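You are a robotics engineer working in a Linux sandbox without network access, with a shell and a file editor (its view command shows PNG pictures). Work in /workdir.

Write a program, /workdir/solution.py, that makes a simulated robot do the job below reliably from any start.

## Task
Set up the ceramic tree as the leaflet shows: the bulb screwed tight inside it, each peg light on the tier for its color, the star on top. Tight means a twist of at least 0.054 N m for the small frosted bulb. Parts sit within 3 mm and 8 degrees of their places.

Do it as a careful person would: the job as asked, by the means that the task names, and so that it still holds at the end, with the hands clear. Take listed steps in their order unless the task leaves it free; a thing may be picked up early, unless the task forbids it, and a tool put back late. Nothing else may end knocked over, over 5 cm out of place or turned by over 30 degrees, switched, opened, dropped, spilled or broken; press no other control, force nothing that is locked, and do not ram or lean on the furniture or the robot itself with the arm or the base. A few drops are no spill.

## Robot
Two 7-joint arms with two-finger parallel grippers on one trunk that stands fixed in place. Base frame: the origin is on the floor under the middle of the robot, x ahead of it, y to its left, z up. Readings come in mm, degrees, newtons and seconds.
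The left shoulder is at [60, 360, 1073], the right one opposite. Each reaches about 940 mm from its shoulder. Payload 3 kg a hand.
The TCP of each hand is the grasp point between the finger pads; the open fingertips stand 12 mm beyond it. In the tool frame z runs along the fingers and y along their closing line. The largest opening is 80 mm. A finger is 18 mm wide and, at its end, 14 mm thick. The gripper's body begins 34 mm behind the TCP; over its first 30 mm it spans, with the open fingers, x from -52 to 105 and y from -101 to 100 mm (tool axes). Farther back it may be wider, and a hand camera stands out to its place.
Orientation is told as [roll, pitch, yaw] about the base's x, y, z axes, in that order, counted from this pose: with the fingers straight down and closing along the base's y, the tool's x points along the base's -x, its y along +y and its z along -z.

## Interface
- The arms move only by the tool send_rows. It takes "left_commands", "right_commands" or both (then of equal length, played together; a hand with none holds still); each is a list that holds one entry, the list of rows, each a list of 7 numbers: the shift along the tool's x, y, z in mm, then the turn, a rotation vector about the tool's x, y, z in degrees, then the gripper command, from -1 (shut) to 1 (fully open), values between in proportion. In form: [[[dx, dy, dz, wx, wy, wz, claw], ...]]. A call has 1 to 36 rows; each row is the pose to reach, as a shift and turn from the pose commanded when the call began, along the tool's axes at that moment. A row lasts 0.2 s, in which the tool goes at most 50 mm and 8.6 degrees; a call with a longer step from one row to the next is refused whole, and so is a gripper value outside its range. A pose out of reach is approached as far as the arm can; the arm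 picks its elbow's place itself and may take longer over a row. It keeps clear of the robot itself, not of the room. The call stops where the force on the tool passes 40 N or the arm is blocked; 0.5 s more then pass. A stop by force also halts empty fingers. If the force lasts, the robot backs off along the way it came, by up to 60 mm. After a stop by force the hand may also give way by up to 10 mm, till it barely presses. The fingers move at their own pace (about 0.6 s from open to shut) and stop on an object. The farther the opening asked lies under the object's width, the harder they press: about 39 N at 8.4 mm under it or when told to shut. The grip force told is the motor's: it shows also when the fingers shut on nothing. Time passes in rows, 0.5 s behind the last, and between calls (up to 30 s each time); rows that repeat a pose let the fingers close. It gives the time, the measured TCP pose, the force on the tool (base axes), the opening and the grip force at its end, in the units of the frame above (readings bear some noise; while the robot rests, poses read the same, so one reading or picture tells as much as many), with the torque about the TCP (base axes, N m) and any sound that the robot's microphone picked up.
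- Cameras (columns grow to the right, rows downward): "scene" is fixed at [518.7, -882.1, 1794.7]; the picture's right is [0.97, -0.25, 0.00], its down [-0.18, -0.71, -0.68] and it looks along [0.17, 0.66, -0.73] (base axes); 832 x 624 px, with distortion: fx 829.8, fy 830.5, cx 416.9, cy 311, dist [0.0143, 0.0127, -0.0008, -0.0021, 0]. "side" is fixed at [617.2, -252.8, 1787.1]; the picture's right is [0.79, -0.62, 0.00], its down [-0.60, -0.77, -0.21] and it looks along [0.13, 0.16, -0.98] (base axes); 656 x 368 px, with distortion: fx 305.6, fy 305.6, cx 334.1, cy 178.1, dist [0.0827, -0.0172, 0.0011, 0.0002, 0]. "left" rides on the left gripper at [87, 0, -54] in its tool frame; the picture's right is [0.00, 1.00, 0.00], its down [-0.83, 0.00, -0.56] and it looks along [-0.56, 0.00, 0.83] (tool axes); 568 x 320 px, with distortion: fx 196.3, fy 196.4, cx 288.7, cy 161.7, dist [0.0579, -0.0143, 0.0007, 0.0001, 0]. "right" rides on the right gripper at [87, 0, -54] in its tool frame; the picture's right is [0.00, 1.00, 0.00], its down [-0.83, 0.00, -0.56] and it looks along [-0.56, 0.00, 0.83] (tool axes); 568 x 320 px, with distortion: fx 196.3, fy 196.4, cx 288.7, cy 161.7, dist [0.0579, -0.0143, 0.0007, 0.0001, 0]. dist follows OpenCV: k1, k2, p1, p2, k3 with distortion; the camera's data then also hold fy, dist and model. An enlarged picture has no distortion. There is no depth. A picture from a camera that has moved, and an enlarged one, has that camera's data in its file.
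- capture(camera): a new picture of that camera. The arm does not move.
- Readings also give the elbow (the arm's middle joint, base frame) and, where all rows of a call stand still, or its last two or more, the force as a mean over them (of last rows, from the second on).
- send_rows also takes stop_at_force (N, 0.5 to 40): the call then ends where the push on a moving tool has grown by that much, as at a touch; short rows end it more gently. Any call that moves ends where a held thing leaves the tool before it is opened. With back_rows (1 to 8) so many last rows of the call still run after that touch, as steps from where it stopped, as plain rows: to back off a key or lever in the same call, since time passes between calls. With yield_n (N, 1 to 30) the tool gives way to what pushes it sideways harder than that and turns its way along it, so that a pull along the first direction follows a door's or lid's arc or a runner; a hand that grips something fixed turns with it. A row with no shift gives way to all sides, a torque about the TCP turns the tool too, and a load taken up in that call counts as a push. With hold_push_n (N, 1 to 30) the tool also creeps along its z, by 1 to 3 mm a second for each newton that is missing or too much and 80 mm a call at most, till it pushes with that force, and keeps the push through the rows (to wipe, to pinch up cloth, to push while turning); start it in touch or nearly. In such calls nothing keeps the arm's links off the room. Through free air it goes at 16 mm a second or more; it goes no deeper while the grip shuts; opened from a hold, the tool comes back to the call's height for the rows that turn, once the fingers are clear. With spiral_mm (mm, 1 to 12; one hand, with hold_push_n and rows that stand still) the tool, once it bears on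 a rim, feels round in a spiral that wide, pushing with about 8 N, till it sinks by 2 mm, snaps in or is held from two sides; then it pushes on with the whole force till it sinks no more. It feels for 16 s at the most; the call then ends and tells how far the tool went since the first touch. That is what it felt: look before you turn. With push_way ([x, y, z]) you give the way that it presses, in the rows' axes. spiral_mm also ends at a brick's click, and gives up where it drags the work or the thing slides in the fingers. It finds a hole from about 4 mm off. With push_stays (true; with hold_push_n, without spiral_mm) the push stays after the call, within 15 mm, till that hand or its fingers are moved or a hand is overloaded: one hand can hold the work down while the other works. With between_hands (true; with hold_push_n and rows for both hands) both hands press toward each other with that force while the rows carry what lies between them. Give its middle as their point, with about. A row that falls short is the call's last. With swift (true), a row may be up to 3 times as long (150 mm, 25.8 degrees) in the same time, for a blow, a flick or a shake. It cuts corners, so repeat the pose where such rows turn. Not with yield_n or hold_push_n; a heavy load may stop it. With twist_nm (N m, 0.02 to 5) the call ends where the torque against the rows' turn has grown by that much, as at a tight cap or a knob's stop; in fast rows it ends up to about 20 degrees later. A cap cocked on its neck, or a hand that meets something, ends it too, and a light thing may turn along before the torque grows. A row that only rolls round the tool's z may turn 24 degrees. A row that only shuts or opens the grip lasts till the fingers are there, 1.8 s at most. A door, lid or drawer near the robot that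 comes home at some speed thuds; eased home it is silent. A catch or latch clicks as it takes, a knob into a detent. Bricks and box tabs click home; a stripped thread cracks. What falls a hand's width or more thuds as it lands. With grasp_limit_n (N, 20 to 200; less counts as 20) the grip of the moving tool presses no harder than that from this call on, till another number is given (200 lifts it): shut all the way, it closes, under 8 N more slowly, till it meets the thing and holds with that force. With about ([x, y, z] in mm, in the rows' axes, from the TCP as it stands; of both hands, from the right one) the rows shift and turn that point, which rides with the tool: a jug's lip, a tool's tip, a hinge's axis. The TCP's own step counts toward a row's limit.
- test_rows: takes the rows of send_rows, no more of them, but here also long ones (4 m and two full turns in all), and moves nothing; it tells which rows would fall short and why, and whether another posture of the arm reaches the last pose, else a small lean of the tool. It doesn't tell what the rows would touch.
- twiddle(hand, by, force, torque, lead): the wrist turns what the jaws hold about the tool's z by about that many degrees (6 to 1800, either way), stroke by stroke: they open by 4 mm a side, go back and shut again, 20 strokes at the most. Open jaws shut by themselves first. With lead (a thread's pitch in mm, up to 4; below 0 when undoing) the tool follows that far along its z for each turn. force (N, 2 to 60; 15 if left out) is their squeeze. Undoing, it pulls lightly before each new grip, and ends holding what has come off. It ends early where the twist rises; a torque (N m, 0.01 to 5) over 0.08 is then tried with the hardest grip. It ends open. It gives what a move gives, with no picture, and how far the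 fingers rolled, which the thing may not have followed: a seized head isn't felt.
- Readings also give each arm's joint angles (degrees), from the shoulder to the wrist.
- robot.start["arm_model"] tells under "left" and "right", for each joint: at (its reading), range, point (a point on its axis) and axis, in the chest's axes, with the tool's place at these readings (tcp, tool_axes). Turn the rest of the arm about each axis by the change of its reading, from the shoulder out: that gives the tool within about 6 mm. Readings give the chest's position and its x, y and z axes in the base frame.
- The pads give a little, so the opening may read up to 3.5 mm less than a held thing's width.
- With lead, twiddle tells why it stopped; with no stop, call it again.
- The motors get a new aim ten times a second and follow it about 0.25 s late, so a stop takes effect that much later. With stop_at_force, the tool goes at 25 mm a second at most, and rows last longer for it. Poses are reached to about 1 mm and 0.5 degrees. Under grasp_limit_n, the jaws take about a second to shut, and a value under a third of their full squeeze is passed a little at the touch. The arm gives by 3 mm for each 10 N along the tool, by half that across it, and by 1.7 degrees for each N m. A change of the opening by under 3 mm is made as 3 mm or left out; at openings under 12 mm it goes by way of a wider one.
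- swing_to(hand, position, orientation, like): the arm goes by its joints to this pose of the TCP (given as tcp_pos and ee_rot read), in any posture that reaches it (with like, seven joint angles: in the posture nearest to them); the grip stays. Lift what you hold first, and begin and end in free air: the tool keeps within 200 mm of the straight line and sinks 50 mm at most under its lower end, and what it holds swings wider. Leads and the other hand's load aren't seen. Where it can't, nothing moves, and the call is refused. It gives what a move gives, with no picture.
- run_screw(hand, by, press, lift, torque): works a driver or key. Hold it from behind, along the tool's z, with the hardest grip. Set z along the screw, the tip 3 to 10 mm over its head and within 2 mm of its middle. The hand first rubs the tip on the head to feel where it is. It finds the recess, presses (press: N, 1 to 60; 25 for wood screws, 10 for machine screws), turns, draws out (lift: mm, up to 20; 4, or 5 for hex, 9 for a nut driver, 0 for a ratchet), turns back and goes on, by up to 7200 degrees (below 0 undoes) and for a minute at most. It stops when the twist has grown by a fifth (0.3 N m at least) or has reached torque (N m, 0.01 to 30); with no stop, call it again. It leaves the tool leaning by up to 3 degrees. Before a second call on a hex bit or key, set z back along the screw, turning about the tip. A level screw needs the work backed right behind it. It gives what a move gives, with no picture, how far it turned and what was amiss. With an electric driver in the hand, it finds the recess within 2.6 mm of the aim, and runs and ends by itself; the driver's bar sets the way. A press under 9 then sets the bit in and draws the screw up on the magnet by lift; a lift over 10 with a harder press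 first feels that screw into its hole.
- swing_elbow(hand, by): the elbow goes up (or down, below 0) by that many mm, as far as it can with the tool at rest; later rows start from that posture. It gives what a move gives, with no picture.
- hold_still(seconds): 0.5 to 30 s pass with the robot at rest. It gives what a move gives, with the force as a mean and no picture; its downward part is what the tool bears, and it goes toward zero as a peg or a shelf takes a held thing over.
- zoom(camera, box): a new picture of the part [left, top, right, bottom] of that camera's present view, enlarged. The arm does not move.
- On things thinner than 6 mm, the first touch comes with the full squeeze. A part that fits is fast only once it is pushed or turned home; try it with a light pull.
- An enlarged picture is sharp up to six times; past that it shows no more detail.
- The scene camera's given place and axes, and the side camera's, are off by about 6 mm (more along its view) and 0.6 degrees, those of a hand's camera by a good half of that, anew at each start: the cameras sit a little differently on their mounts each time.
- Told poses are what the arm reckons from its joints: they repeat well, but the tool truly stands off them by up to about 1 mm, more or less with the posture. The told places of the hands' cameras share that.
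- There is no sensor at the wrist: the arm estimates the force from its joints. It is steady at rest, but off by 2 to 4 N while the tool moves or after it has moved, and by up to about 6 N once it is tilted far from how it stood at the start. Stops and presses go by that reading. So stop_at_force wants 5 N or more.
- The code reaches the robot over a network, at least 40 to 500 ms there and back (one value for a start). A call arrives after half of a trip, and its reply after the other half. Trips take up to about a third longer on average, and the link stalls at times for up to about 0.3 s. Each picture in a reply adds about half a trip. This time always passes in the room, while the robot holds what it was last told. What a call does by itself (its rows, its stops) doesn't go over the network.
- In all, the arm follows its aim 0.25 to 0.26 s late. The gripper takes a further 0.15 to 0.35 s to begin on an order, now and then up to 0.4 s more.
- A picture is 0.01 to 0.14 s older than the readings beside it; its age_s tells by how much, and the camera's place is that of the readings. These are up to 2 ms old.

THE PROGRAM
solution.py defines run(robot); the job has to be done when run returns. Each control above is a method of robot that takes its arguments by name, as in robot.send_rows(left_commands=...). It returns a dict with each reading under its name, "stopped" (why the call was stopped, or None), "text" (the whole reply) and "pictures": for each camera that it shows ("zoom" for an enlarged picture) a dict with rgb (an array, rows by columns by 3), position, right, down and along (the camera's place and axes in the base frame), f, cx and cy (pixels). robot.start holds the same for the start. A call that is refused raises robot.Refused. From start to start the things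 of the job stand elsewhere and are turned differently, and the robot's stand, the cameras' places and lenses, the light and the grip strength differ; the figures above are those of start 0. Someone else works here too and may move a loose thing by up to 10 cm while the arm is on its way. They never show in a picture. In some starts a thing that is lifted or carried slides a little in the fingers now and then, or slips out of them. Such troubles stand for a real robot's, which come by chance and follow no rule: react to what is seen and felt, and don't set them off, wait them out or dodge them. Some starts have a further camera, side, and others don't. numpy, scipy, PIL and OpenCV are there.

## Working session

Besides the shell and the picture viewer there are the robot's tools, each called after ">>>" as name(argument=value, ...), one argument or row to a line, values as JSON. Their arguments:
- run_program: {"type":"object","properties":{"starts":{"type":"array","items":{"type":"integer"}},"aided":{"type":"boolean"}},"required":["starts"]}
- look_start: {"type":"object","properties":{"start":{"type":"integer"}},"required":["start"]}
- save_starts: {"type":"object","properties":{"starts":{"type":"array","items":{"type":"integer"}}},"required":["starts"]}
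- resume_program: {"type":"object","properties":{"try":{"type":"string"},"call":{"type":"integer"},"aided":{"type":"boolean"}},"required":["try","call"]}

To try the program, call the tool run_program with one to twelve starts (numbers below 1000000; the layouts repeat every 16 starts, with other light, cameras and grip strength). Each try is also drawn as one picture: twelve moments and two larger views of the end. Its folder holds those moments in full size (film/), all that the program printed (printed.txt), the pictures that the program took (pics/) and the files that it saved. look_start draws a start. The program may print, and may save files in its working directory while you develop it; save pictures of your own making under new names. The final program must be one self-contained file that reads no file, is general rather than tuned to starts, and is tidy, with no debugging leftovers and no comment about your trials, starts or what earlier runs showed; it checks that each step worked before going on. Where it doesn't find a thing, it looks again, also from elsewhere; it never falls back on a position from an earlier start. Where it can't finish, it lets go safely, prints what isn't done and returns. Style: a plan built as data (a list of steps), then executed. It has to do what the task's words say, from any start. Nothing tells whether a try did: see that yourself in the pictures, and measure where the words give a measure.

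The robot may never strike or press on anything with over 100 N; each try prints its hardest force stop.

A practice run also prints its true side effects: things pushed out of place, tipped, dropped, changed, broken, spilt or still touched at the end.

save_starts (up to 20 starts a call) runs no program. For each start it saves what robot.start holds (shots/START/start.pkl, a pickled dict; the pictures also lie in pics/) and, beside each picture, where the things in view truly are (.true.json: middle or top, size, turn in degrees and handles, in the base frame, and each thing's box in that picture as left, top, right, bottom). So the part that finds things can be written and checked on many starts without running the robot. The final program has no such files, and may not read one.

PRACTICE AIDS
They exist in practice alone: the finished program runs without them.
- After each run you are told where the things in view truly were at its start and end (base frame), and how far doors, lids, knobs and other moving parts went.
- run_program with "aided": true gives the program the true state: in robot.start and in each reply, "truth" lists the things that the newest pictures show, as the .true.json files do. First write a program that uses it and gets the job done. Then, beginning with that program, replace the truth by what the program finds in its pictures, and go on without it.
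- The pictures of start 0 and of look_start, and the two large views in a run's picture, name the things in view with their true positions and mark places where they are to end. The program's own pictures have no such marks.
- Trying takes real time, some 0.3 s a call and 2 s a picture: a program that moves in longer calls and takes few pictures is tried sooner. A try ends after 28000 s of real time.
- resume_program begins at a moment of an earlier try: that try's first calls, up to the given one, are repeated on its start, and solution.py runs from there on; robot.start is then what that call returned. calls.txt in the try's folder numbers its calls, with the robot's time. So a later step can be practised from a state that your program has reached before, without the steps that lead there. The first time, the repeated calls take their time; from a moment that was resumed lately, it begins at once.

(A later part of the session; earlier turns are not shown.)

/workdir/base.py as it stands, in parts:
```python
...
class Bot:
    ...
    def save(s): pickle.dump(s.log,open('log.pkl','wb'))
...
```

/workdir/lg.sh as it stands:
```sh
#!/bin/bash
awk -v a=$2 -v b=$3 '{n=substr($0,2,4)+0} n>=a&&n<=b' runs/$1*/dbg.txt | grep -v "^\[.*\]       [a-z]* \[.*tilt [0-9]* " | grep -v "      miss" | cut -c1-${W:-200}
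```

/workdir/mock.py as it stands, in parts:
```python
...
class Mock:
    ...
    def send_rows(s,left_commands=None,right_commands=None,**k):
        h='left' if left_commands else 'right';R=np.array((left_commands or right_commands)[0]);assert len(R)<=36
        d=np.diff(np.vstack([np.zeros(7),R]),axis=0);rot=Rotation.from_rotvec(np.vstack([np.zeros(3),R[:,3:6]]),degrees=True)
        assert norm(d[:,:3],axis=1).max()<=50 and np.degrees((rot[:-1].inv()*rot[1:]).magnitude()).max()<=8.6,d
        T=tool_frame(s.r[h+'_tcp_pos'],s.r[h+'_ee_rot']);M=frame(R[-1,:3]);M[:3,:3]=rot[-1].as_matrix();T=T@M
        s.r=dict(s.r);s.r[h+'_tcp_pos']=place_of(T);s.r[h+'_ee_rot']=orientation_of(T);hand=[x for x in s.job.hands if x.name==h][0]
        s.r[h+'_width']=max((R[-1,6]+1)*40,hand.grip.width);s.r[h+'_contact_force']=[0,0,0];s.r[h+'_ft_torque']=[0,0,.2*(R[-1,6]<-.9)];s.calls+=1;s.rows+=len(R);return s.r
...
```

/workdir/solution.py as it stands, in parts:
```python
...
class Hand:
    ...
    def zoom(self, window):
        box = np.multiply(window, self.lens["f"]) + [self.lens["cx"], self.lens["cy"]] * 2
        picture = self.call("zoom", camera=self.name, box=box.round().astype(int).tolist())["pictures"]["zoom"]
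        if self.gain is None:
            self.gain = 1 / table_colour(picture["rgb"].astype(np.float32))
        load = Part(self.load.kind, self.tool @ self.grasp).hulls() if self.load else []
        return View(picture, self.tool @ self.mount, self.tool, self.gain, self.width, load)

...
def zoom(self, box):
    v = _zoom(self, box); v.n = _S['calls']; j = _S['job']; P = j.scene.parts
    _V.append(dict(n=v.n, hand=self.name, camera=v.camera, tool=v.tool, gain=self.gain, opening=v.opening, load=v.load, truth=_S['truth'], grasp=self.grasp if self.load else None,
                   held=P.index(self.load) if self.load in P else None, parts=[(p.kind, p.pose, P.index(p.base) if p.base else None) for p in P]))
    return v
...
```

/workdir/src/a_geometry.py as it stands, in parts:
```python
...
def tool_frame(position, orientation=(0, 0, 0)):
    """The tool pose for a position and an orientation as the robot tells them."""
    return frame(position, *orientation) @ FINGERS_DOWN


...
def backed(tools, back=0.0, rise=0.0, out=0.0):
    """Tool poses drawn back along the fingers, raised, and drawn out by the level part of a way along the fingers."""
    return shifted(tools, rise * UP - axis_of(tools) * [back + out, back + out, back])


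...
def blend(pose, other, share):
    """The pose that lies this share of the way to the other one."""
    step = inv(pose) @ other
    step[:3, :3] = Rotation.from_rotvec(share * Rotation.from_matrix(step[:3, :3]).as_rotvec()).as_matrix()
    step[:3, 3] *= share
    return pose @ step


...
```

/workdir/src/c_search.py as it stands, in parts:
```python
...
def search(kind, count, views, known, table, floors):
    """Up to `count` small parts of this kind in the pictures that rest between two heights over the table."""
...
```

```bash
cd /workdir; W=240 ./lg.sh 024_start2025 68 84; echo;  W=240 ./lg.sh 024_start2025 194 206; echo ==2036; W=240 ./lg.sh 024_start2036 212 222; W=240 ./lg.sh 024_start2036 296 306
```

```text
[  68  148.0]      send_rows l [ 490.1  451.3 1102.8] [-0.1  0.1  0.1] w 32.0 F [0.7 0.7 0.7] Tz -0.08 J [ 50 -36 -53 134 -29  72  12] E [  17  512 1359]   
[  69  150.3]      swing_to l [ 489.9  449.7 1102.6] [ 0.  -0.4 -0.2] w 32.0 F [-1.1  0.9  0.8] Tz -0.05 J [  2 -21 -13 136  -5  65  -8] E [  23  380 1397] {'hand': 'left', 'position': [489.9, 450.1, 1102.9], 'orientation': [0, 0, 0], 'like
[  70  150.3] MOVE right red park lying [ 760.3 -194.9  764.9] [ 0.   0.  34.6] -> [ 762.6 -470.   764.4] [ 0.   2.5 75. ] cost 7.64 skew 45 w 11.6
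[  71  154.7]      send_rows r [ 761.4 -196.   844.3] [-0.1 -0.1 34.5] w 39.3 F [ 0.7 -0.2  0.7] Tz -0.11 J [ 10  46   4  84  -4  50 -19] E [ 339 -306 1233]   
[  72  154.7]   fit locate red [72] q 0.93 moved [0.  0.5 0. ] turn [-0. -0. -0.] ERR [0.6 0.3 1.1] tilt 87.5/87
[  73  156.8]      send_rows r [ 760.6 -195.4  789.4] [-0.1 -0.1 34.5] w 39.3 F [ 0.9 -1.1  0.3] Tz 0.08 J [ 10  52   4  83  -4  46 -19] E [ 353 -303 1205]   
[  74  156.8]   fit locate red [72, 74] q 0.83 moved [-0.1  0.   0. ] turn [-0.   0.  -0.4] ERR [0.5 0.3 1.1] tilt 87.5/87
[  75  161.9]      send_rows r [ 760.7 -195.   764.3] [-0.1 -0.1 34.5] w 39.3 F [ 0.8 -0.4  1. ] Tz -0.07 J [ 10  54   4  82  -5  44 -19] E [ 359 -301 1189]   
[  76  164.8]   WORLD red peg light [ 746. -202.  769.] -> [ 719. -196.  756.] tcp dist 43
[  76  164.8]   WORLD red peg light [ 758. -204.  756.] -> [ 750. -203.  756.] tcp dist 16
[  76  164.8]      send_rows r [ 760.7 -195.   764.3] [ 0.  -0.1 33.9] w 11.2 F [ 1.2 -0.8  2. ] Tz -0.08 J [ 10  54   4  82  -5  44 -18] E [ 359 -301 1189] {'grasp_limit_n': 20}  
[  77  167.2]      send_rows r [ 761.2 -195.5  809.7] [ 0.  -0.1 33.9] w 11.2 F [ 0.2 -0.3 -0.3] Tz 0.01 J [ 10  49   4  83  -4  47 -18] E [ 348 -304 1216]   
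[  78  171.5]      send_rows r [ 763.5 -468.7  838.7] [ 0.   2.4 75.1] w 11.2 F [0.  0.8 0.7] Tz -0.11 J [-15  46   8  86 -11  50 -77] E [ 336 -422 1236]   
[  79  173.7]      send_rows r [ 762.8 -469.9  776.8] [ 0.   2.4 75.1] w 11.2 F [-1.3 -0.7  0.6] Tz 0.03 J [-15  52   8  84 -12  45 -76] E [ 352 -426 1203]   
[  80  176.2]      send_rows r [ 762.8 -469.9  764.9] [ 0.1  2.4 75.1] w 11.2 F [ 0.4 -0.6  1.2] Tz 0.05 J [-15  54   8  84 -12  44 -76] E [ 356 -426 1195]   
[  81  178.0]      send_rows r [ 762.8 -469.9  763.4] [ 0.1  2.4 75.1] w 39.3 F [ 0.6 -0.7 -0.4] Tz 0.09 J [-15  54   8  84 -12  44 -76] E [ 356 -426 1195]   
[  82  180.1]      send_rows r [ 763.7 -467.3  818.3] [ 0.   2.4 75.1] w 39.3 F [1.4 0.4 0.8] Tz 0.03 J [-15  48   8  86 -12  48 -77] E [ 342 -423 1226]   
[  83  183.2]      send_rows r [ 736.3 -493.5  832.7] [ -0.2 -19.7  29.9] w 39.3 F [ 1.1 -0.2 -0.4] Tz 0.0 J [-25  39  14 106  13  23 -56] E [ 305 -453 1268]   

[ 194  465.7]   fit height_over red [194] q 0.74 moved [ 0.1 -0.1 -0.2] turn [-0.2 -0.4  0.1] ERR [0.7 0.9 0.4] tilt 0.4/0
[ 194  465.7]   fit height_over tree [194] q 0.83 moved [ 0.2 -0.4  0.1] turn [ 0.1  0.  -0.4] ERR [-1.   1.4  0.4] tilt 0.1/0 yaw 62.9/63.0
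[ 194  465.7]    HEIGHT_OVER 5.763
[ 195  467.6]      send_rows r [620.3 -92.8 839.5] [  0.3 -25.7  88. ] w 11.2 F [0.2 1.1 1.2] Tz 0.17 J [  19   30    5  116   44   31 -103] E [ 275 -281 1306]   
[ 196  469.3]      send_rows r [620.3 -92.8 839.6] [  0.3 -25.6  88. ] w 23.4 F [0. 1. 1.] Tz 0.16 J [  19   30    5  116   44   31 -103] E [ 275 -281 1306]   
[ 197  471.4]      send_rows r [ 620.  -116.7  889.4] [  0.3 -25.6  88. ] w 23.4 F [-0.9  2.3  1.4] Tz 0.06 J [  17   23    3  119   41   36 -101] E [ 248 -297 1332]   
[ 198  471.4]   fit sits_well red [198] q 0.99 moved [-0.4 -1.   1. ] turn [ 2.1 -0.2  1.4] ERR [ 0.5 -0.5  1.7] tilt 2.2/0
[ 199  471.4] MOVE right red seat up [ 738.7 -202.1  777.2] [  0. -26.   0.] -> [548.7 -20.1 837.9] [  0.  -26.   -4.8] cost 0.66 skew 0.0 w 11.6
[ 200  476.4]      send_rows r [ 703.5 -202.   849.1] [  0.3 -26.1   0.1] w 23.4 F [-2.6 -1.  -0.3] Tz 0.07 J [ 48  38 -29 115  47   9 -18] E [ 261 -201 1276]   
[ 201  476.4]   fit locate red [201] q 0.09 moved [-2.4  0.5 -1.4] turn [0. 0. 0.] ERR [24.3 -5.6 12.6] tilt 0.0/95
[ 201  476.4] TROUBLE run:2226 | <lambda>:2204 | mount:2103 | <genexpr>:2103 | transfer:1984 | pick:2311 | reach_for:1863 | locate:1800 the red part is not where it was
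[ 202  478.1]      send_rows r [ 703.5 -201.9  849.1] [  0.3 -26.1   0.1] w 23.4 F [-2.5 -0.8 -0.1] Tz 0.06 J [ 48  38 -29 115  47   9 -18] E [ 261 -201 1276]   
[ 203  480.0]      send_rows r [ 688.3 -202.1  880.4] [  0.3 -26.1   0.1] w 23.4 F [-1.4 -1.7 -0.1] Tz -0.05 J [ 53  33 -34 120  44  10 -15] E [ 237 -205 1299]   
[ 204  484.0]      send_rows r [ 489.2 -449.9 1102.7] [0.2 0.  0.1] w 23.4 F [-1.3  0.2  1.8] Tz 0.02 J [ 51 -37 -54 134 -30  73  13] E [  17 -519 1355]   
[ 205  486.4]      swing_to r [ 489.8 -450.  1102.9] [0.  0.  0.1] w 23.4 F [-0.6  0.   0.5] Tz 0.09 J [ -4 -20  -7 135  -3  65 -10] E [  26 -368 1398] {'hand': 'right', 'position': [489.9, -449.9, 1102.9], 'orientation': [0, 0, 0], 'like':
[ 206  488.7]      send_rows l [ 600.4  330.6 1098.3] [-0.4  0.  -0.2] w 35.6 F [-2.6  1.5 -0.7] Tz -0.09 J [  4  -2  -1 117   0  65   3] E [ 130  357 1392]   
==2036
[ 212  517.9]   fit sits_well red [212] q 0.99 moved [ 0.5 -0.7  1.6] turn [2.2 1.8 0.1] ERR [ 0.2 -1.4  1.8] tilt 2.8/0
[ 213  517.9] MOVE right red seat up [ 745.6 -369.9  776.1] [ -0. -26.  15.] -> [655.8 100.1 837.4] [ -0.2 -26.  -66.7] cost 2.24 skew 0.0 w 11.6
[ 214  524.0]      send_rows r [ 712.1 -379.3  848.2] [  0.1 -26.   14.8] w 23.9 F [-0.9  2.5 -1.7] Tz -0.23 J [-38  38  32 117 -46   8  14] E [ 284 -482 1277]   
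[ 215  524.0]   fit locate red [215] q 0.89 moved [ 1.2 -0.4  0.7] turn [0. 0. 0.] ERR [-0.5 -0.4  0.6] tilt 0.0/0
[ 216  526.4]      send_rows r [ 735.9 -372.8  799.8] [  0.1 -26.   14.9] w 23.9 F [-2.  -1.2  0.3] Tz -0.14 J [-32  47  26 109 -50   7  17] E [ 317 -478 1236]   
[ 217  526.4]   fit locate red [215, 217] q 0.86 moved [ 1.1  0.4 -0.8] turn [0. 0. 0.] ERR [ 0.6 -0.1 -0.2] tilt 0.0/0
[ 218  529.3]      send_rows r [ 747.9 -369.6  776.2] [  0.1 -26.   14.8] w 23.9 F [-0.9 -0.2 -1.1] Tz -0.18 J [-30  51  24 105 -51   6  17] E [ 331 -474 1215]   
[ 219  531.7]      send_rows r [ 748.1 -369.3  776.3] [  0.1 -26.   15.2] w 11.4 F [-0.5 -0.1 -1.2] Tz -0.23 J [-30  51  25 105 -51   7  17] E [ 331 -475 1215] {'grasp_limit_n': 20}  
[ 220  533.6]   WORLD yellow peg light [ 783. -365.  769.] -> [ 820. -349.  758.] tcp dist 98
[ 220  533.6]      send_rows r [ 748.7 -368.7  822.1] [  0.1 -26.1  15.2] w 5.3 F [-1.5  1.5 -2.1] Tz -0.32 J [-34  46  30 108 -47  10  14] E [ 312 -480 1242]  stopped in row 7 (right hand): the held thing left the tool; the commanded pose 
[ 220  533.6] TROUBLE run:2226 | <lambda>:2204 | mount:2103 | <genexpr>:2103 | transfer:1986 | pick:1879 | move:2317 | move:1038 the red part slipped out of the fingers
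[ 221  535.6]   WORLD yellow peg light [ 820. -349.  758.] -> [ 822. -354.  756.] tcp dist 100
[ 221  535.6]      send_rows r [ 748.7 -368.6  822.2] [  0.1 -26.   15.2] w 23.9 F [-2.   1.1 -1.6] Tz -0.28 J [-34  46  30 108 -47  10  14] E [ 312 -480 1242]   
[ 222  537.5]      send_rows r [ 733.3 -372.7  853.6] [  0.1 -26.   15.2] w 23.9 F [-1.   0.4 -1.8] Tz -0.25 J [-38  41  34 113 -45  11  12] E [ 291 -483 1268]   
[ 296  696.1]      send_rows l [670.8  16.6 981. ] [  0.2   0.  -32.4] w 16.3 F [ 1.5  1.6 -0.2] Tz 0.34 J [33 32 -5 87  3 62 -5] E [ 261  236 1299]   
[ 297  698.1]      send_rows l [670.8  16.6 981. ] [  0.2   0.  -32.4] w 35.3 F [1.3 0.6 0.3] Tz 0.33 J [33 32 -5 87  3 61 -5] E [ 261  236 1299]   
[ 298  700.2]      send_rows l [ 671.1   16.5 1036.3] [  0.2   0.  -32.4] w 35.3 F [-0.8  1.2 -1.4] Tz 0.17 J [33 29 -5 83  2 68 -4] E [ 253  242 1309]   
[ 299  700.2]   fit sits_well tree [299] q 1.00 moved [0.3 0.5 0.1] turn [-0.   0.  -0.2] ERR [-0.6  1.7 -0.1] tilt 0.0/0 yaw -9.4/-9.0
[ 299  700.2]   fit locate tree [299] q 1.00 moved [0.2 0.5 0.1] turn [-0.   0.  -0.2] ERR [-0.6  1.7 -0.1] tilt 0.0/0 yaw -9.4/-9.0
[ 300  705.2]      send_rows l [ 489.5  450.3 1103.1] [-0.2  0.  -0.1] w 35.3 F [-0.2  0.4 -0.6] Tz 0.17 J [ 15 -22 -24 135 -10  66  -4] E [  20  406 1394]   
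[ 301  705.2] MOVE right red seat lying [ 662.4 -401.1  766.2] [  0.   32.9 -14.5] -> [627.1  93.  831.8] [ -0.  -60.  -33.3] cost 3.72 skew 0.0 w 11.6
[ 302  709.1]      send_rows r [ 703.8 -412.   833.5] [  0.1  33.1 -14.3] w 24.3 F [-3.8  0.7 -1.4] Tz 0.1 J [-12  57   9  63  -2  92  10] E [ 366 -410 1175]   
[ 303  709.1]   fit locate red [303] q 0.98 moved [-0.3 -0.5  0. ] turn [ 0.  0. -0.] ERR [-0.8 -0.1  0.4] tilt 92.9/93
[ 304  711.5]   WORLD red peg light [ 660. -401.  756.] -> [ 677. -449.  756.] tcp dist 54
[ 304  711.5]      send_rows r [ 675.  -405.3  787. ] [  0.1  33.  -14.3] w 24.3 F [-2.3 -0.2 -1.3] Tz 0.0 J [-12  55   9  75  -2  83  10] E [ 362 -411 1188]   
[ 305  711.5]   fit locate red [303, 305] q 0.49 moved [0. 0. 0.] turn [-0.  0. -0.] ERR [-16.8  47.9   0.4] tilt 92.9/93
[ 305  711.5] TROUBLE run:2226 | <lambda>:2204 | mount:2103 | <genexpr>:2103 | transfer:1984 | pick:2311 | reach_for:1863 | locate:1800 the red part is not where it was
[ 306  713.6]      send_rows r [ 675.  -405.2  787. ] [  0.1  33.  -14.3] w 24.3 F [-2.2 -0.2 -1.1] Tz 0.0 J [-12  55   9  75  -2  83  10] E [ 362 -411 1188]   
```

```bash
cd /workdir; grep -h "passed its limit" runs/0*/dbg.txt | cut -c1-520 | tail -12; grep -l "passed its limit" runs/0*/dbg.txt; W=250 ./lg.sh 024_start2032 159 176
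```

```text
[ 566 1189.4]      send_rows r [669.7  49.4 810.7] [  0.3   0.  -15.3] w 28.9 F [1.5 1.3 0.9] Tz -0.11  stopped in row 1 (right hand): the force on the tool passed its limit at 40 N (the readings are from after the stop); the commanded pose is now the measured one 
[ 260  540.0]      send_rows l [787.8 247.9 778.2] [-1.3 -5.7 75.7] w 24.1 F [-0.9 -1.8  4. ] Tz -0.04  stopped in row 12 (left hand): the force on the tool passed its limit at 44 N (the readings are from after the stop); the commanded pose is now the measured one 
[ 235  477.5]      send_rows l [ 722.2 -168.   785.3] [ -0.5 -26.1 -44.9] w 17.2 F [-1.7  0.7  0.7] Tz 0.07 {'grasp_limit_n': 20} stopped in row 1 (left hand): the force on the tool passed its limit at 40 N (the readings are from after the stop); the commanded pose is now the measured one 
[ 119  234.8]      send_rows l [608.8 347.3 767.5] [ -0.3  49.1 100.7] w 34.1 F [2.3 1.  0.5] Tz 0.12  stopped in row 6 (left hand): the force on the tool passed its limit at 40 N (the readings are from after the stop); the commanded pose is now the measured one 
[ 869 1595.0]      send_rows l [707.8 541.6 828.2] [-1.6 40.  86. ] w 24.4 F [ 1.5  2.6 -4.6] Tz 0.06  stopped in row 4 (left hand): the force on the tool passed its limit at 48 N (the readings are from after the stop); the commanded pose is now the measured one 
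[ 870 1595.7]      send_rows l [709.1 536.4 830. ] [-1.6 42.1 85.5] w 24.4 F [ 3.1 -0.8 -1.2] Tz -0.07  stopped in row 1 (left hand): the force on the tool passed its limit at 40 N (the readings are from after the stop); the commanded pose is now the measured one 
[ 902 1656.4]      send_rows l [682.8 540.3 845.5] [-0.5 46.1 79.3] w 24.4 F [ 1.2 -0.4 -1.7] Tz 0.15  stopped in row 18 (left hand): the force on the tool passed its limit at 40 N (the readings are from after the stop); the commanded pose is now the measured one 
[ 936 1719.7]      send_rows l [682.5 540.6 846.5] [ 0.  46.6 79.5] w 24.4 F [ 1.9 -1.8 -1. ] Tz 0.0  stopped in row 18 (left hand): the force on the tool passed its limit at 40 N (the readings are from after the stop); the commanded pose is now the measured one 
[ 968 1780.3]      send_rows l [691.7 539.6 835.3] [ 0.7 42.8 84.3] w 24.4 F [ 3.1 -1.4 -1.4] Tz -0.08  stopped in row 18 (left hand): the force on the tool passed its limit at 40 N (the readings are from after the stop); the commanded pose is now the measured one 
[ 175  444.9]      send_rows r [849.9 -74.5 765.2] [  -0.1   29.8 -171.5] w 51.1 F [-2.3  0.   1.2] Tz -0.03  stopped in row 6 (right hand): the force on the tool passed its limit at 40 N (the readings are from after the stop); the commanded pose is now the measured one 
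[ 174  473.3]      send_rows r [847.9 -75.1 763.6] [  -0.3   34.8 -171.5] w 51.4 F [0.7 1.4 0.3] Tz -0.14 J [  11   71   11   64  -47   16 -134] E [ 376 -282 1101]  stopped in row 7 (right hand): the force on the tool passed its limit at 40 N (the readings are from after the stop); the commanded pose is now the measured one 
[ 141  400.5]      send_rows r [850.6 -75.8 765.5] [   0.    29.9 -171.8] w 51.3 F [-0.9  0.7  2.6] Tz 0.29 J [  11   71   12   61  -38   22 -144] E [ 375 -279 1098]  stopped in row 18 (right hand): the force on the tool passed its limit at 40 N (the readings are from after the stop); the commanded pose is now the measured one 
runs/017_start12/dbg.txt
runs/017_start3/dbg.txt
runs/017_start6/dbg.txt
runs/018_start1600/dbg.txt
runs/018_start1605/dbg.txt
runs/018_start1612/dbg.txt
runs/020_start1697/dbg.txt
runs/021_start2000/dbg.txt
runs/023_start2016/dbg.txt
runs/024_start2032/dbg.txt
[ 159  438.9]      send_rows r [829.4 -88.9 830.7] [  0.1 -20.   29.7] w 51.3 F [0.  0.3 0.8] Tz 0.15 J [ 14  58   8  71  -4  32 -10] E [ 361 -276 1170]   
[ 161  442.5]      send_rows r [813.1 -51.8 820.5] [  0.3 -35.  -29.8] w 51.3 F [0.3 0.  1.1] Tz 0.08 J [ 48  66 -34  70  -2  33  69] E [ 306 -155 1138]   
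[ 162  442.5]   fit locate red [160, 162] q 0.89 moved [-0.7 -0.2  1.1] turn [0.7 0.1 0.1] ERR [ 1.1 -0.1  0. ] tilt 95.5/95
[ 163  447.9]      send_rows r [ 489.4 -449.7 1103.2] [-0.1  0.   0.2] w 51.3 F [1.2 1.2 0. ] Tz 0.1 J [ 29 -26 -37 135 -16  67   2] E [  16 -441 1386]   
[ 164  449.7]      swing_to r [ 490.2 -450.1 1102.7] [0.1 0.  0.2] w 51.3 F [0.5 0.3 2.1] Tz 0.14 J [ -3 -20  -8 135  -3  65  -9] E [  26 -370 1398] {'hand': 'right', 'position': [490.0, -450.0, 1102.9], 'orientation': [0, 0, 0], 'like': [-2.8, -20.3
[ 165  454.7]      send_rows l [574.5 -77.9 830.4] [  0.1 -19.8 -90. ] w 34.1 F [0.5 0.4 0.1] Tz 0.0 J [ 21  39  19 107  10  24 -64] E [ 292  243 1271]   
[ 167  459.4]      send_rows l [ 547.  -105.5  829.5] [  0.2 -20.   -0.1] w 34.1 F [ 1.7  1.1 -0.2] Tz 0.02 J [ 80  44 -35 108  18  22  39] E [ 155  105 1254]   
[ 168  459.4]   fit locate blue [166, 168] q 0.94 moved [-1.4 -0.2  1.4] turn [-0.5 -0.7  0.6] ERR [ 0.1 -0.8  0.3] tilt 92.9/93
[ 169  466.1]      send_rows l [ 489.4  450.3 1102.1] [-0.3 -0.1  0.1] w 34.1 F [-0.2 -1.9 -0.4] Tz 0.1 J [ 55 -41 -56 133 -34  75  16] E [  18  540 1343]   
[ 170  468.6]      swing_to l [ 489.8  449.9 1102.8] [ 0.  -0.2 -0.2] w 34.1 F [ 0.1 -0.6  1. ] Tz -0.03 J [  0 -21 -10 135  -4  65  -9] E [  24  375 1397] {'hand': 'left', 'position': [490.0, 450.0, 1102.9], 'orientation': [0, 0, 0], 'like': [0.3, -
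[ 171  468.6] MOVE right red park lying [852.9 -74.9 765.6] [  0.  -30.    7.9] -> [ 754.5 -420.5  762.6] [  0.   0. 180.] cost 5.40 skew 0.0 w 39
[ 172  473.6]      send_rows r [814.6 -81.7 834.4] [ -0.1 -29.7   7.6] w 51.3 F [0.1 1.1 0. ] Tz 0.22 J [ 24  54  -5  83 -13  15  26] E [ 340 -245 1195]   
[ 173  473.6]   fit locate red [173] q 0.95 moved [0.  0.1 0. ] turn [-0.  -0.  -0.4] ERR [1.1 0.  0. ] tilt 95.5/95
[ 174  475.7]      send_rows r [840.7 -77.8 786.6] [  0.1 -30.1   7.5] w 51.3 F [-0.1  0.5  1.1] Tz 0.19 J [ 22  65  -4  70 -12  17  25] E [ 359 -243 1134]   
[ 175  475.7]   fit locate red [173, 175] q 0.80 moved [-0.1 -0.   0. ] turn [0. 0. 0.] ERR [ 1. -0.  0.] tilt 95.5/95
[ 176  480.8]      send_rows r [853.6 -76.2 765.7] [  0.1 -30.1   7.5] w 51.3 F [-1.1  1.2  1.4] Tz 0.15 J [ 22  70  -3  62 -11  19  24] E [ 364 -244 1101]   
```

```bash
cd /workdir; cat > t64.py <<'EOF'
import glob,re,numpy as np
for f in sorted(glob.glob('runs/02[1-4]_*/dbg.txt')):
    L=open(f).read().split('\n')
    tabs=[float(re.search(r'table ([\d.]+)',l).group(1)) for l in L if 'IDENTIFY' in l and re.search(r'table ([\d.]+)',l)]
    out=[]
    for i,l in enumerate(L):
        if 'MOVE' in l and 'lying' in l:
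            fits=[m for m in L[i:i+9] if 'fit locate' in m and 'ERR' in m]
            if len(fits)>=2:
                e=re.search(r'ERR \[(.*?)\]',fits[1]).group(1).split()
                w=l.split(' w ')[-1]
                stop=any('passed its limit' in m for m in L[i:i+12])
                out.append(f"{l.split()[4] if l.split()[0]=='[' else l.split()[3]}/w{w}:{e[2]}{'!' if stop else ''}")
    print(f[5:18],np.round(tabs,1),' '.join(out))
EOF
python3 t64.py
```

```text
021_start2000 [749.3 749.8 749.8] left/w53:-1. left/w22:-0.7 right/w39:-2.8! right/w39:-0.9 right/w11.6:-1.7 right/w39:-1. right/w11.6:-1.
021_start2001 [748.6 750.  750.1] left/w22:0.4 right/w11.6:-0.4
021_start2002 [750.6 750.2 750.2] right/w11.6:-0. left/w11.4:-1.2 left/w22:-0.4 left/w11.6:0.8 right/w11.6:-0.8 right/w39:-1. left/w11.6:-0.3 right/w11.6:-1.7
021_start2003 [747.8] right/w11.4:-2.4 right/w22:-1.2
021_start2004 [750.8] left/w11.4:-0.5 left/w22:-0.1
021_start2005 [748.3] left/w22:-1.7 right/w22:-1.
021_start2006 [751.2 750.1] left/w53:-0.8 left/w22:-1.2
021_start2007 [750.] left/w22:-0.9 left/w22:-0.5
021_start2008 [748.3] right/w11.4:-2.1 right/w22:-1.6
021_start2009 [752.8 752.8 750.7 750.4 750.4] left/w22:-0.7 left/w22:-0.9 right/w11.6:-0.3 right/w11.6:-0.9 right/w11.6:0.3 right/w11.6:-0.6
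021_start2010 [750.8] left/w22:0.8 left/w22:0.9
021_start2011 [752.5] left/w53:-0.9 right/w22:-1.3
023_start2012 [752.7] left/w22:-0.1
023_start2013 [751.1] left/w11.4:-0.1 right/w22:0.1
023_start2014 [750.1] left/w22:-0.1
023_start2015 [749.7] left/w22:-0.8 right/w39:-0.9 left/w22:-0.6 right/w11.6:-0.4
023_start2016 [748.9 748.7 749.1] left/w53:-1.1 left/w22:-1.1 right/w39:-3.4! right/w39:-2.5 left/w11.6:-0.5 right/w11.6:-1.7
023_start2017 [752.] left/w22:1.3
023_start2018 [750.8 750.8 750.8 750.4] left/w11.4:-0.8 right/w11.6:0.5 right/w11.6:0.2 left/w22:-0.4 right/w39:-0.2 right/w11.6:0.7 left/w11.6:-0.8
023_start2019 [749.8] right/w11.4:-0.5 right/w22:-0.2
023_start2020 [749.4 749.3 749.3 749.3 749.3 749.3 749.3 749.3 749.3 749.3] left/w11.4:-0.3 left/w22:-0.3
023_start2021 [750.8] left/w22:-0.6 right/w22:-0.9
023_start2022 [748.4 750.4] left/w53:0.1 left/w22:-0.2 right/w11.6:0.1
023_start2023 [750.9] left/w22:-0.2 left/w22:-0.3
024_start2024 [750.2] right/w53:-0.3 right/w22:-0.3
024_start2025 [751.5 750.5] left/w22:1.1 right/w11.6:1.1 left/w22:0.6 right/w11.6:0.4 right/w11.6:0.5 right/w11.6:0.5
024_start2026 [748.5] left/w22:-0.7 left/w22:0.5 left/w22:0.5
024_start2027 [749.9 749.9] left/w22:0.5 right/w22:-0.2
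024_start2028 [750.3] left/w22:0.2
024_start2029 [748.7] left/w22:-1. right/w22:-0.6
024_start2030 [751. 750. 750.] left/w22:-0.1 right/w11.6:0.1
024_start2031 [749.7] left/w22:-0.1 left/w22:-0.1 right/w39:-0. left/w22:-0.2 right/w11.6:0.
024_start2032 [747.6 748.9] left/w53:-1.4 left/w22:-1.1 right/w39:-1.1! right/w39:0. right/w11.6:-0.2 right/w11.6:0.1
024_start2033 [750.6] left/w22:0.3
024_start2036 [749.6 749.4 749.4] left/w11.4:-0.2 left/w22:-1. right/w11.6:-0.7 right/w11.6:0.4 right/w11.6:0.3 right/w11.6:-0.5 right/w11.6:0.1
024_start2037 [750.7] left/w22:1.1 right/w22:0.1
```

```bash
cd /workdir; for r in 021_start2000 023_start2016; do grep -A7 -E "MOVE right red.*lying.*w 39" runs/$r/dbg.txt | grep -E "MOVE|send_rows" | cut -c1-190; echo; done; ls runs/024_start2032/ runs/024_start2032/film | head -40; cat shots/0/pics/000_scene.true.json | head -c 1500
```

```text
[ 169  431.9] MOVE right red park lying [852.3 -74.5 765.9] [   0.    30.  -172.2] -> [ 754.4 -420.5  763.5] [-0.  0.  0.] cost 4.98 skew 0.0 w 39
[ 170  438.4]      send_rows r [ 779.7 -116.   861.5] [ -0.2  26.6 169.1] w 51.1 F [-1.5  0.  -1. ] Tz -0.03   
[ 171  440.8]      send_rows r [811.6 -79.4 834.1] [   0.3   30.  -172.3] w 51.1 F [-0.9  0.8 -0.2] Tz -0.08   
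[ 173  442.9]      send_rows r [838.6 -75.8 787. ] [  -0.2   29.9 -171.5] w 51.1 F [-2.2  0.5  0. ] Tz 0.0   
[ 175  444.9]      send_rows r [849.9 -74.5 765.2] [  -0.1   29.8 -171.5] w 51.1 F [-2.3  0.   1.2] Tz -0.03  stopped in row 6 (right hand): the force on the tool passed its limit at 40 N (t
[ 205  511.3] MOVE right red park lying [852.  -74.6 766.2] [ -0.  -30.    7.7] -> [ 754.4 -420.5  763.5] [  0.   0. 180.] cost 5.43 skew 0.0 w 39
[ 206  516.3]      send_rows r [811.9 -80.7 834.1] [  0.3 -29.6   7.6] w 51.1 F [-1.9 -0.5 -0.4] Tz 0.05   
[ 208  518.3]      send_rows r [839.2 -76.7 786.4] [ -0.1 -29.8   7.2] w 51.1 F [-1.4 -1.   0.4] Tz 0.15   
[ 210  520.4]      send_rows r [854.  -74.8 765.1] [  0.  -29.8   7.3] w 51.1 F [-2.7 -1.   1.4] Tz 0.0   

[ 168  459.4] MOVE right red park lying [848.  -75.7 764.4] [   0.    35.  -173.2] -> [619.7 -60.4 764.5] [ -0.  20. -45.] cost 4.61 skew 0.0 w 39
[ 169  466.1]      send_rows r [ 772.3 -117.4  856.5] [  0.1  31.6 168.6] w 51.4 F [0.2 1.2 1.3] Tz -0.13 J [  18   43    0   94  -48   21 -108] E [ 323 -274 1246]   
[ 170  468.6]      send_rows r [802.2 -81.6 829.7] [  -0.2   34.8 -173.4] w 51.4 F [-0.7  0.4  1.2] Tz -0.04 J [  13   53    6   85  -51   12 -124] E [ 352 -283 1198]   
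[ 172  470.9]      send_rows r [832.9 -77.7 784.5] [   0.2   34.8 -171.7] w 51.4 F [ 1.3 -0.5  1.4] Tz 0.09 J [  12   64    8   72  -49   14 -130] E [ 371 -282 1136]   
[ 174  473.3]      send_rows r [847.9 -75.1 763.6] [  -0.3   34.8 -171.5] w 51.4 F [0.7 1.4 0.3] Tz -0.14 J [  11   71   11   64  -47   16 -134] E [ 376 -282 1101]  stopped in row 7 (right h
[ 204  546.2] MOVE right red park lying [851.4 -75.2 764.8] [ -0.  -30.    7.4] -> [616.9 -55.5 762.9] [  0.   0. 120.] cost 4.68 skew 0.0 w 39
[ 205  551.4]      send_rows r [810.8 -79.3 835.2] [  0.4 -29.8   7.1] w 51.4 F [-0.8  1.6 -0.6] Tz -0.27 J [ 23  53  -4  84 -14  15  27] E [ 340 -246 1197]   
[ 207  553.6]      send_rows r [838.8 -75.8 787.1] [  0.1 -30.1   6.7] w 51.4 F [-1.3  0.4  0.6] Tz -0.07 J [ 23  64  -4  70 -13  17  27] E [ 358 -242 1136]   
[ 209  556.0]      send_rows r [854.  -74.5 763.7] [ -0.  -30.1   6.8] w 51.5 F [ 0.9 -0.9  3.6] Tz 0.0 J [ 22  71  -3  61 -13  19  26] E [ 364 -243 1097]   

runs/024_start2032/:
calls.txt
dbg.pkl
dbg.txt
film
film.png
pics
printed.txt
solution.py

runs/024_start2032/film:
00_0s.png
01_34s.png
02_65s.png
03_114s.png
04_161s.png
05_235s.png
06_359s.png
07_501s.png
08_696s.png
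09_908s.png
10_1008s.png
11_1127s.png
{"time_s": 0.0, "things": [{"name": "white tree stand", "centre": [854.0, 13.0, 774.0], "size": [132.0, 132.0, 48.0], "yaw": 37.0, "tilt": 0, "foot_top_z": [750.0, 798.0], "box": [431, 277, 508, 341]}, {"name": "green ceramic tree", "centre": [774.0, 255.0, 857.0], "size": [172.0, 166.0, 197.0], "yaw": -95.0, "tilt": 0, "foot_top_z": [759.0, 956.0], "box": [341, 133, 438, 249]}, {"name": "red peg light", "centre": [592.0, -281.0, 769.0], "size": [12.0, 12.0, 39.0], "yaw": 43.0, "tilt": 0, "foot_top_z": [750.0, 789.0], "box": [349, 482, 358, 498]}, {"name": "red peg light", "centre": [748.0, -351.0, 769.0], "size": [12.0, 12.0, 39.0], "yaw": -145.0, "tilt": 0, "foot_top_z": [750.0, 789.0], "box": [471, 499, 481, 516]}, {"name": "red peg light", "centre": [851.0, -75.0, 756.0], "size": [12.0, 12.0, 39.0], "yaw": -147.0, "tilt": 95, "foot_top_z": [746.0, 765.0], "box": [479, 341, 491, 358]}, {"name": "red peg light", "centre": [719.0, -204.0, 780.0], "size": [12.0, 12.0, 39.0], "yaw": 178.0, "tilt": 0, "foot_top_z": [761.0, 800.0], "box": [422, 413, 431, 427]}, {"name": "red peg light", "centre": [840.0, -322.0, 769.0], "size": [12.0, 12.0, 39.0], "yaw": 21.0, "tilt": 0, "foot_top_z": [750.0, 789.0], "box": [527, 467, 536, 483]}, {"name": "yellow peg light", "centre": [587.0, -190.0, 769.0], "size": [12.0, 12.0, 39.0], "yaw": 150.0, "tilt": 0, "foot_top_z": [750.0, 789.0], "box": [333, 430, 341, 446]}, {"name": "yellow peg light", "centre": [769.0, -206.0, 780.0], "size": [12.0,
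```

View /workdir/runs/024_start2032/film.png

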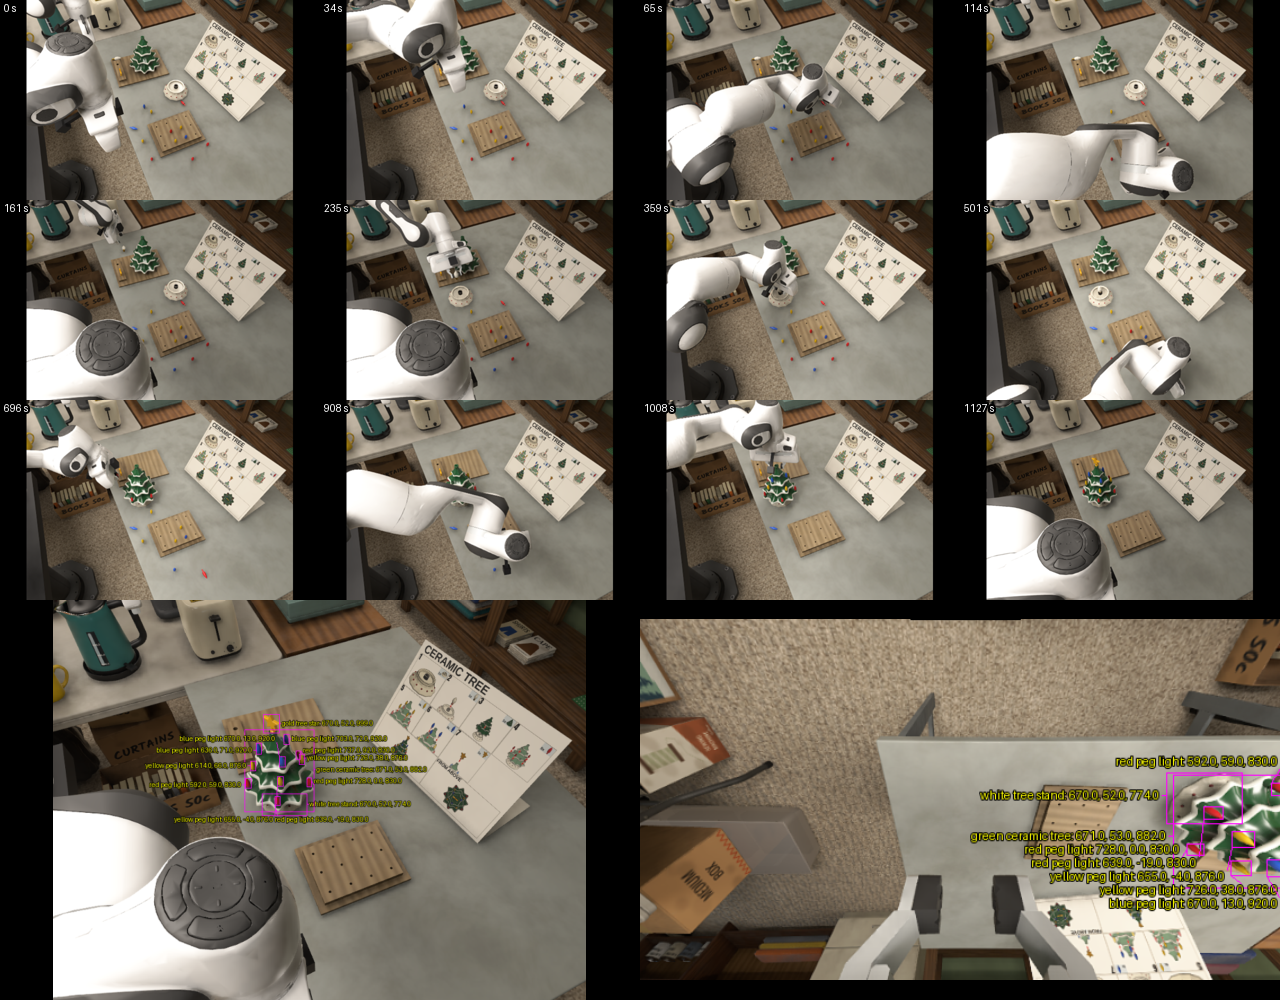

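```bash
cd /workdir; cat > t65.py <<'EOF'
import glob,re,numpy as np
from scipy.spatial.transform import Rotation as R
rows=[]
for f in sorted(glob.glob('runs/02[0-4]_*/dbg.txt')):
    L=open(f).read().split('\n')
    for i,l in enumerate(L):
        m=re.search(r'send_rows (.) \[(.*?)\] \[(.*?)\] w ([\d.]+) F \[(.*?)\]',l)
        if not m or 'grasp_limit' in l: continue
        p=np.array(m.group(2).split(),float); o=np.array(m.group(3).split(),float); w=float(m.group(4))
        if p[2]>772: continue
        M=R.from_euler('xyz',o,degrees=True).as_matrix()@np.diag([-1,1,-1])
        pts=np.array([[x,y*(w/2+k),12] for x in(-9,9) for y in (-1,1) for k in (0,14)])
        low=(p+pts@M.T)[:,2].min()
        rows.append((low,o[1],o[0],p[2],w,m.group(5).split()[2],'STOP' if 'passed' in l else '',f[5:18],l[:6],m.group(1)))
rows.sort()
for r in rows[:60]: print('%.1f pitch %.0f roll %.1f z %.1f w %.0f Fz %s %s %s %s %s'%r)
EOF
python3 t65.py
```

```text
748.4 pitch 35 roll -0.3 z 763.6 w 51 Fz 0.3 STOP 023_start2016 [ 174  r
748.5 pitch 35 roll -0.3 z 763.7 w 51 Fz 0.2  023_start2016 [ 175  r
748.8 pitch -30 roll -0.0 z 763.7 w 52 Fz 3.6  023_start2016 [ 209  r
749.6 pitch 40 roll 0.1 z 764.6 w 24 Fz 1.4  023_start2016 [ 519  r
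749.7 pitch 46 roll 0.2 z 764.6 w 24 Fz 0.5  020_start1711 [ 561  r
749.9 pitch 37 roll 0.1 z 764.9 w 34 Fz 1.  021_start2008 [  98  r
749.9 pitch 42 roll -0.2 z 764.9 w 24 Fz -2.4  020_start1705 [ 524  r
749.9 pitch 39 roll -0.3 z 765.0 w 23 Fz -0.2  020_start1711 [ 932  r
750.0 pitch 50 roll 0.0 z 764.6 w 23 Fz 3.  021_start2000 [ 350  r
750.0 pitch 42 roll -0.1 z 765.0 w 23 Fz -0.7  020_start1704 [ 487  r
750.0 pitch 44 roll 0.2 z 765.0 w 35 Fz 0.1  020_start1705 [ 103  l
750.1 pitch 37 roll -0.1 z 765.1 w 34 Fz 2.4  021_start2011 [  69  r
750.1 pitch 47 roll -0.2 z 764.9 w 24 Fz 2.  021_start2002 [ 533  r
750.1 pitch -10 roll -0.3 z 763.7 w 50 Fz 1.6  020_start1711 [  65  r
750.1 pitch 45 roll 0.0 z 765.0 w 34 Fz 1.2  024_start2032 [  97  l
750.2 pitch 48 roll 0.0 z 764.9 w 23 Fz -0.2  021_start2000 [ 549  r
750.2 pitch 48 roll 0.0 z 764.9 w 24 Fz 3.9  021_start2002 [ 534  r
750.2 pitch 28 roll 0.0 z 765.0 w 21 Fz 1.9  024_start2026 [  71  l
750.2 pitch 28 roll 0.0 z 765.0 w 32 Fz 1.8  024_start2026 [  72  l
750.2 pitch 50 roll 0.1 z 764.8 w 24 Fz 2.2  021_start2002 [ 431  l
750.2 pitch 30 roll -0.2 z 765.2 w 51 Fz 0.1  021_start2000 [ 176  r
750.2 pitch 20 roll -0.1 z 764.6 w 51 Fz -0.6  023_start2015 [  95  r
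750.2 pitch -30 roll 0.0 z 765.1 w 51 Fz 1.4  021_start2000 [ 210  r
750.2 pitch -1 roll 0.0 z 762.4 w 32 Fz -0.7  020_start1705 [  86  l
750.2 pitch -10 roll -0.0 z 763.6 w 50 Fz 3.5  023_start2015 [  89  r
750.2 pitch 46 roll -0.2 z 765.1 w 24 Fz -1.5  020_start1707 [ 426  r
750.3 pitch 30 roll -0.1 z 765.2 w 51 Fz 1.2 STOP 021_start2000 [ 175  r
750.3 pitch 37 roll -0.1 z 765.3 w 34 Fz 2.1  023_start2016 [ 129  l
750.3 pitch 32 roll -0.4 z 765.4 w 23 Fz -0.3  021_start2002 [ 322  r
750.3 pitch 32 roll 0.1 z 765.3 w 23 Fz -0.3  021_start2002 [ 321  r
750.3 pitch -0 roll 0.1 z 762.4 w 21 Fz 1.4  020_start1711 [ 165  r
750.3 pitch 1 roll -0.2 z 762.6 w 21 Fz 1.5  020_start1711 [ 224  r
750.3 pitch 39 roll -0.0 z 765.3 w 24 Fz 1.5  020_start1698 [ 463  r
750.3 pitch 39 roll 0.0 z 765.3 w 24 Fz 1.2  020_start1698 [ 462  r
750.3 pitch 40 roll 0.0 z 765.3 w 24 Fz -3.1  024_start2036 [ 454  r
750.4 pitch 42 roll 0.0 z 765.3 w 24 Fz -1.6  023_start2016 [ 245  l
750.4 pitch 35 roll -0.6 z 765.7 w 51 Fz 1.1  020_start1696 [ 139  r
750.4 pitch 50 roll -0.0 z 765.0 w 34 Fz -0.8  024_start2036 [  99  l
750.4 pitch 0 roll 0.1 z 762.5 w 51 Fz 0.5  021_start2000 [ 217  r
750.4 pitch -1 roll 0.3 z 762.7 w 21 Fz 0.3  020_start1700 [  52  l
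750.4 pitch 40 roll 0.0 z 765.4 w 51 Fz 0.7  024_start2031 [ 112  r
750.4 pitch 47 roll 0.0 z 765.2 w 24 Fz 1.  020_start1697 [ 330  r
750.4 pitch 35 roll -0.5 z 765.7 w 51 Fz 3.5  020_start1696 [ 140  r
750.4 pitch 47 roll 0.0 z 765.2 w 24 Fz 0.  023_start2018 [ 415  l
750.4 pitch -5 roll 0.0 z 763.2 w 51 Fz 0.7  024_start2031 [ 106  r
750.5 pitch 45 roll 0.0 z 765.3 w 34 Fz -1.1  021_start2006 [  84  l
750.5 pitch 50 roll -0.1 z 765.1 w 24 Fz 1.8  024_start2032 [ 317  r
750.5 pitch 37 roll 0.3 z 765.6 w 34 Fz 1.5  023_start2016 [ 128  l
750.5 pitch 39 roll 0.1 z 765.5 w 24 Fz 5.  020_start1711 [1011  l
750.5 pitch -20 roll -0.1 z 764.9 w 51 Fz -0.5  023_start2018 [ 341  r
750.5 pitch 0 roll -0.3 z 762.7 w 44 Fz 2.2  021_start2005 [  82  l
750.5 pitch 37 roll -0.2 z 765.6 w 34 Fz -0.7  020_start1698 [  91  r
750.5 pitch 20 roll -0.2 z 765.0 w 38 Fz 1.4  024_start2029 [  55  l
750.5 pitch 5 roll 0.2 z 763.4 w 21 Fz 1.3  024_start2025 [ 300  r
750.6 pitch 32 roll 0.0 z 765.5 w 24 Fz 3.7  020_start1696 [ 285  r
750.6 pitch -5 roll 0.7 z 763.8 w 52 Fz 0.5  020_start1711 [ 183  r
750.6 pitch -0 roll 0.0 z 762.6 w 51 Fz 3.5  024_start2032 [ 185  r
750.6 pitch 38 roll 0.1 z 765.6 w 24 Fz 8.8  020_start1711 [ 879  l
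750.6 pitch 20 roll -0.2 z 765.0 w 23 Fz 1.7  024_start2029 [  54  l
750.6 pitch -30 roll -0.4 z 765.7 w 51 Fz -0.1  024_start2032 [ 177  r
```

```bash
cd /workdir; cat src/a_geometry.py > solution.py; cat >> solution.py <<'EOF'


from PIL import Image
def run(robot):
    r = robot.start
    def tool(r, h): return tool_frame(r[f"{h}_tcp_pos"], r[f"{h}_ee_rot"])
    def go(h, r, goal, n, claw):
        cur = tool(r, h); rows = []
        for k in list(range(1, n + 1)) + [n, n]:
            rel = inv(cur) @ blend(cur, goal, k / n)
            rows.append([*rel[:3, 3], *Rotation.from_matrix(rel[:3, :3]).as_rotvec(degrees=True), claw])
        r = robot.send_rows(**{f"{h}_commands": [rows]})
        print(h, r[f"{h}_tcp_pos"], r[f"{h}_ee_rot"], r[f"{h}_contact_force"], r[f"{h}_ft_torque"], r[f"{h}_joint angles"], r["stopped"])
        return r
    def snap(name, cam, box=None):
        p = robot.zoom(camera=cam, box=box)["pictures"]["zoom"] if box else robot.capture(camera=cam)["pictures"][cam]
        Image.fromarray(p["rgb"]).save(name + ".png")
    T = tool(r, "right")
    r = go("right", r, backed(T, -20), 8, 51.3 / 40 - 1)
    r = go("left", r, tool_frame((560, 150, 1000), (0, -20, -30)), 20, 0)
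    r = go("left", r, tool_frame((560, 20, 880), (0, -30, -30)), 12, 0)
    snap("a", "left")
    snap("b", "scene", [380, 230, 620, 410])
    for k in range(10):
        r = go("right", r, backed(T, -20.5 - 0.6 * k), 2, 51.3 / 40 - 1)
        if r["stopped"]: break
    snap("c", "left", [170, 20, 420, 161])
    snap("d", "right")
EOF
grep -n "" runs/024_start2032/calls.txt | sed -n 138,143p | cut -c1-150
```

```text
138:138 394.2 s zoom
139:139 396.2 s send_rows
140:140 396.3 s zoom
141:141 400.5 s send_rows
142:142 402.0 s send_rows
143:143 403.9 s send_rows
```

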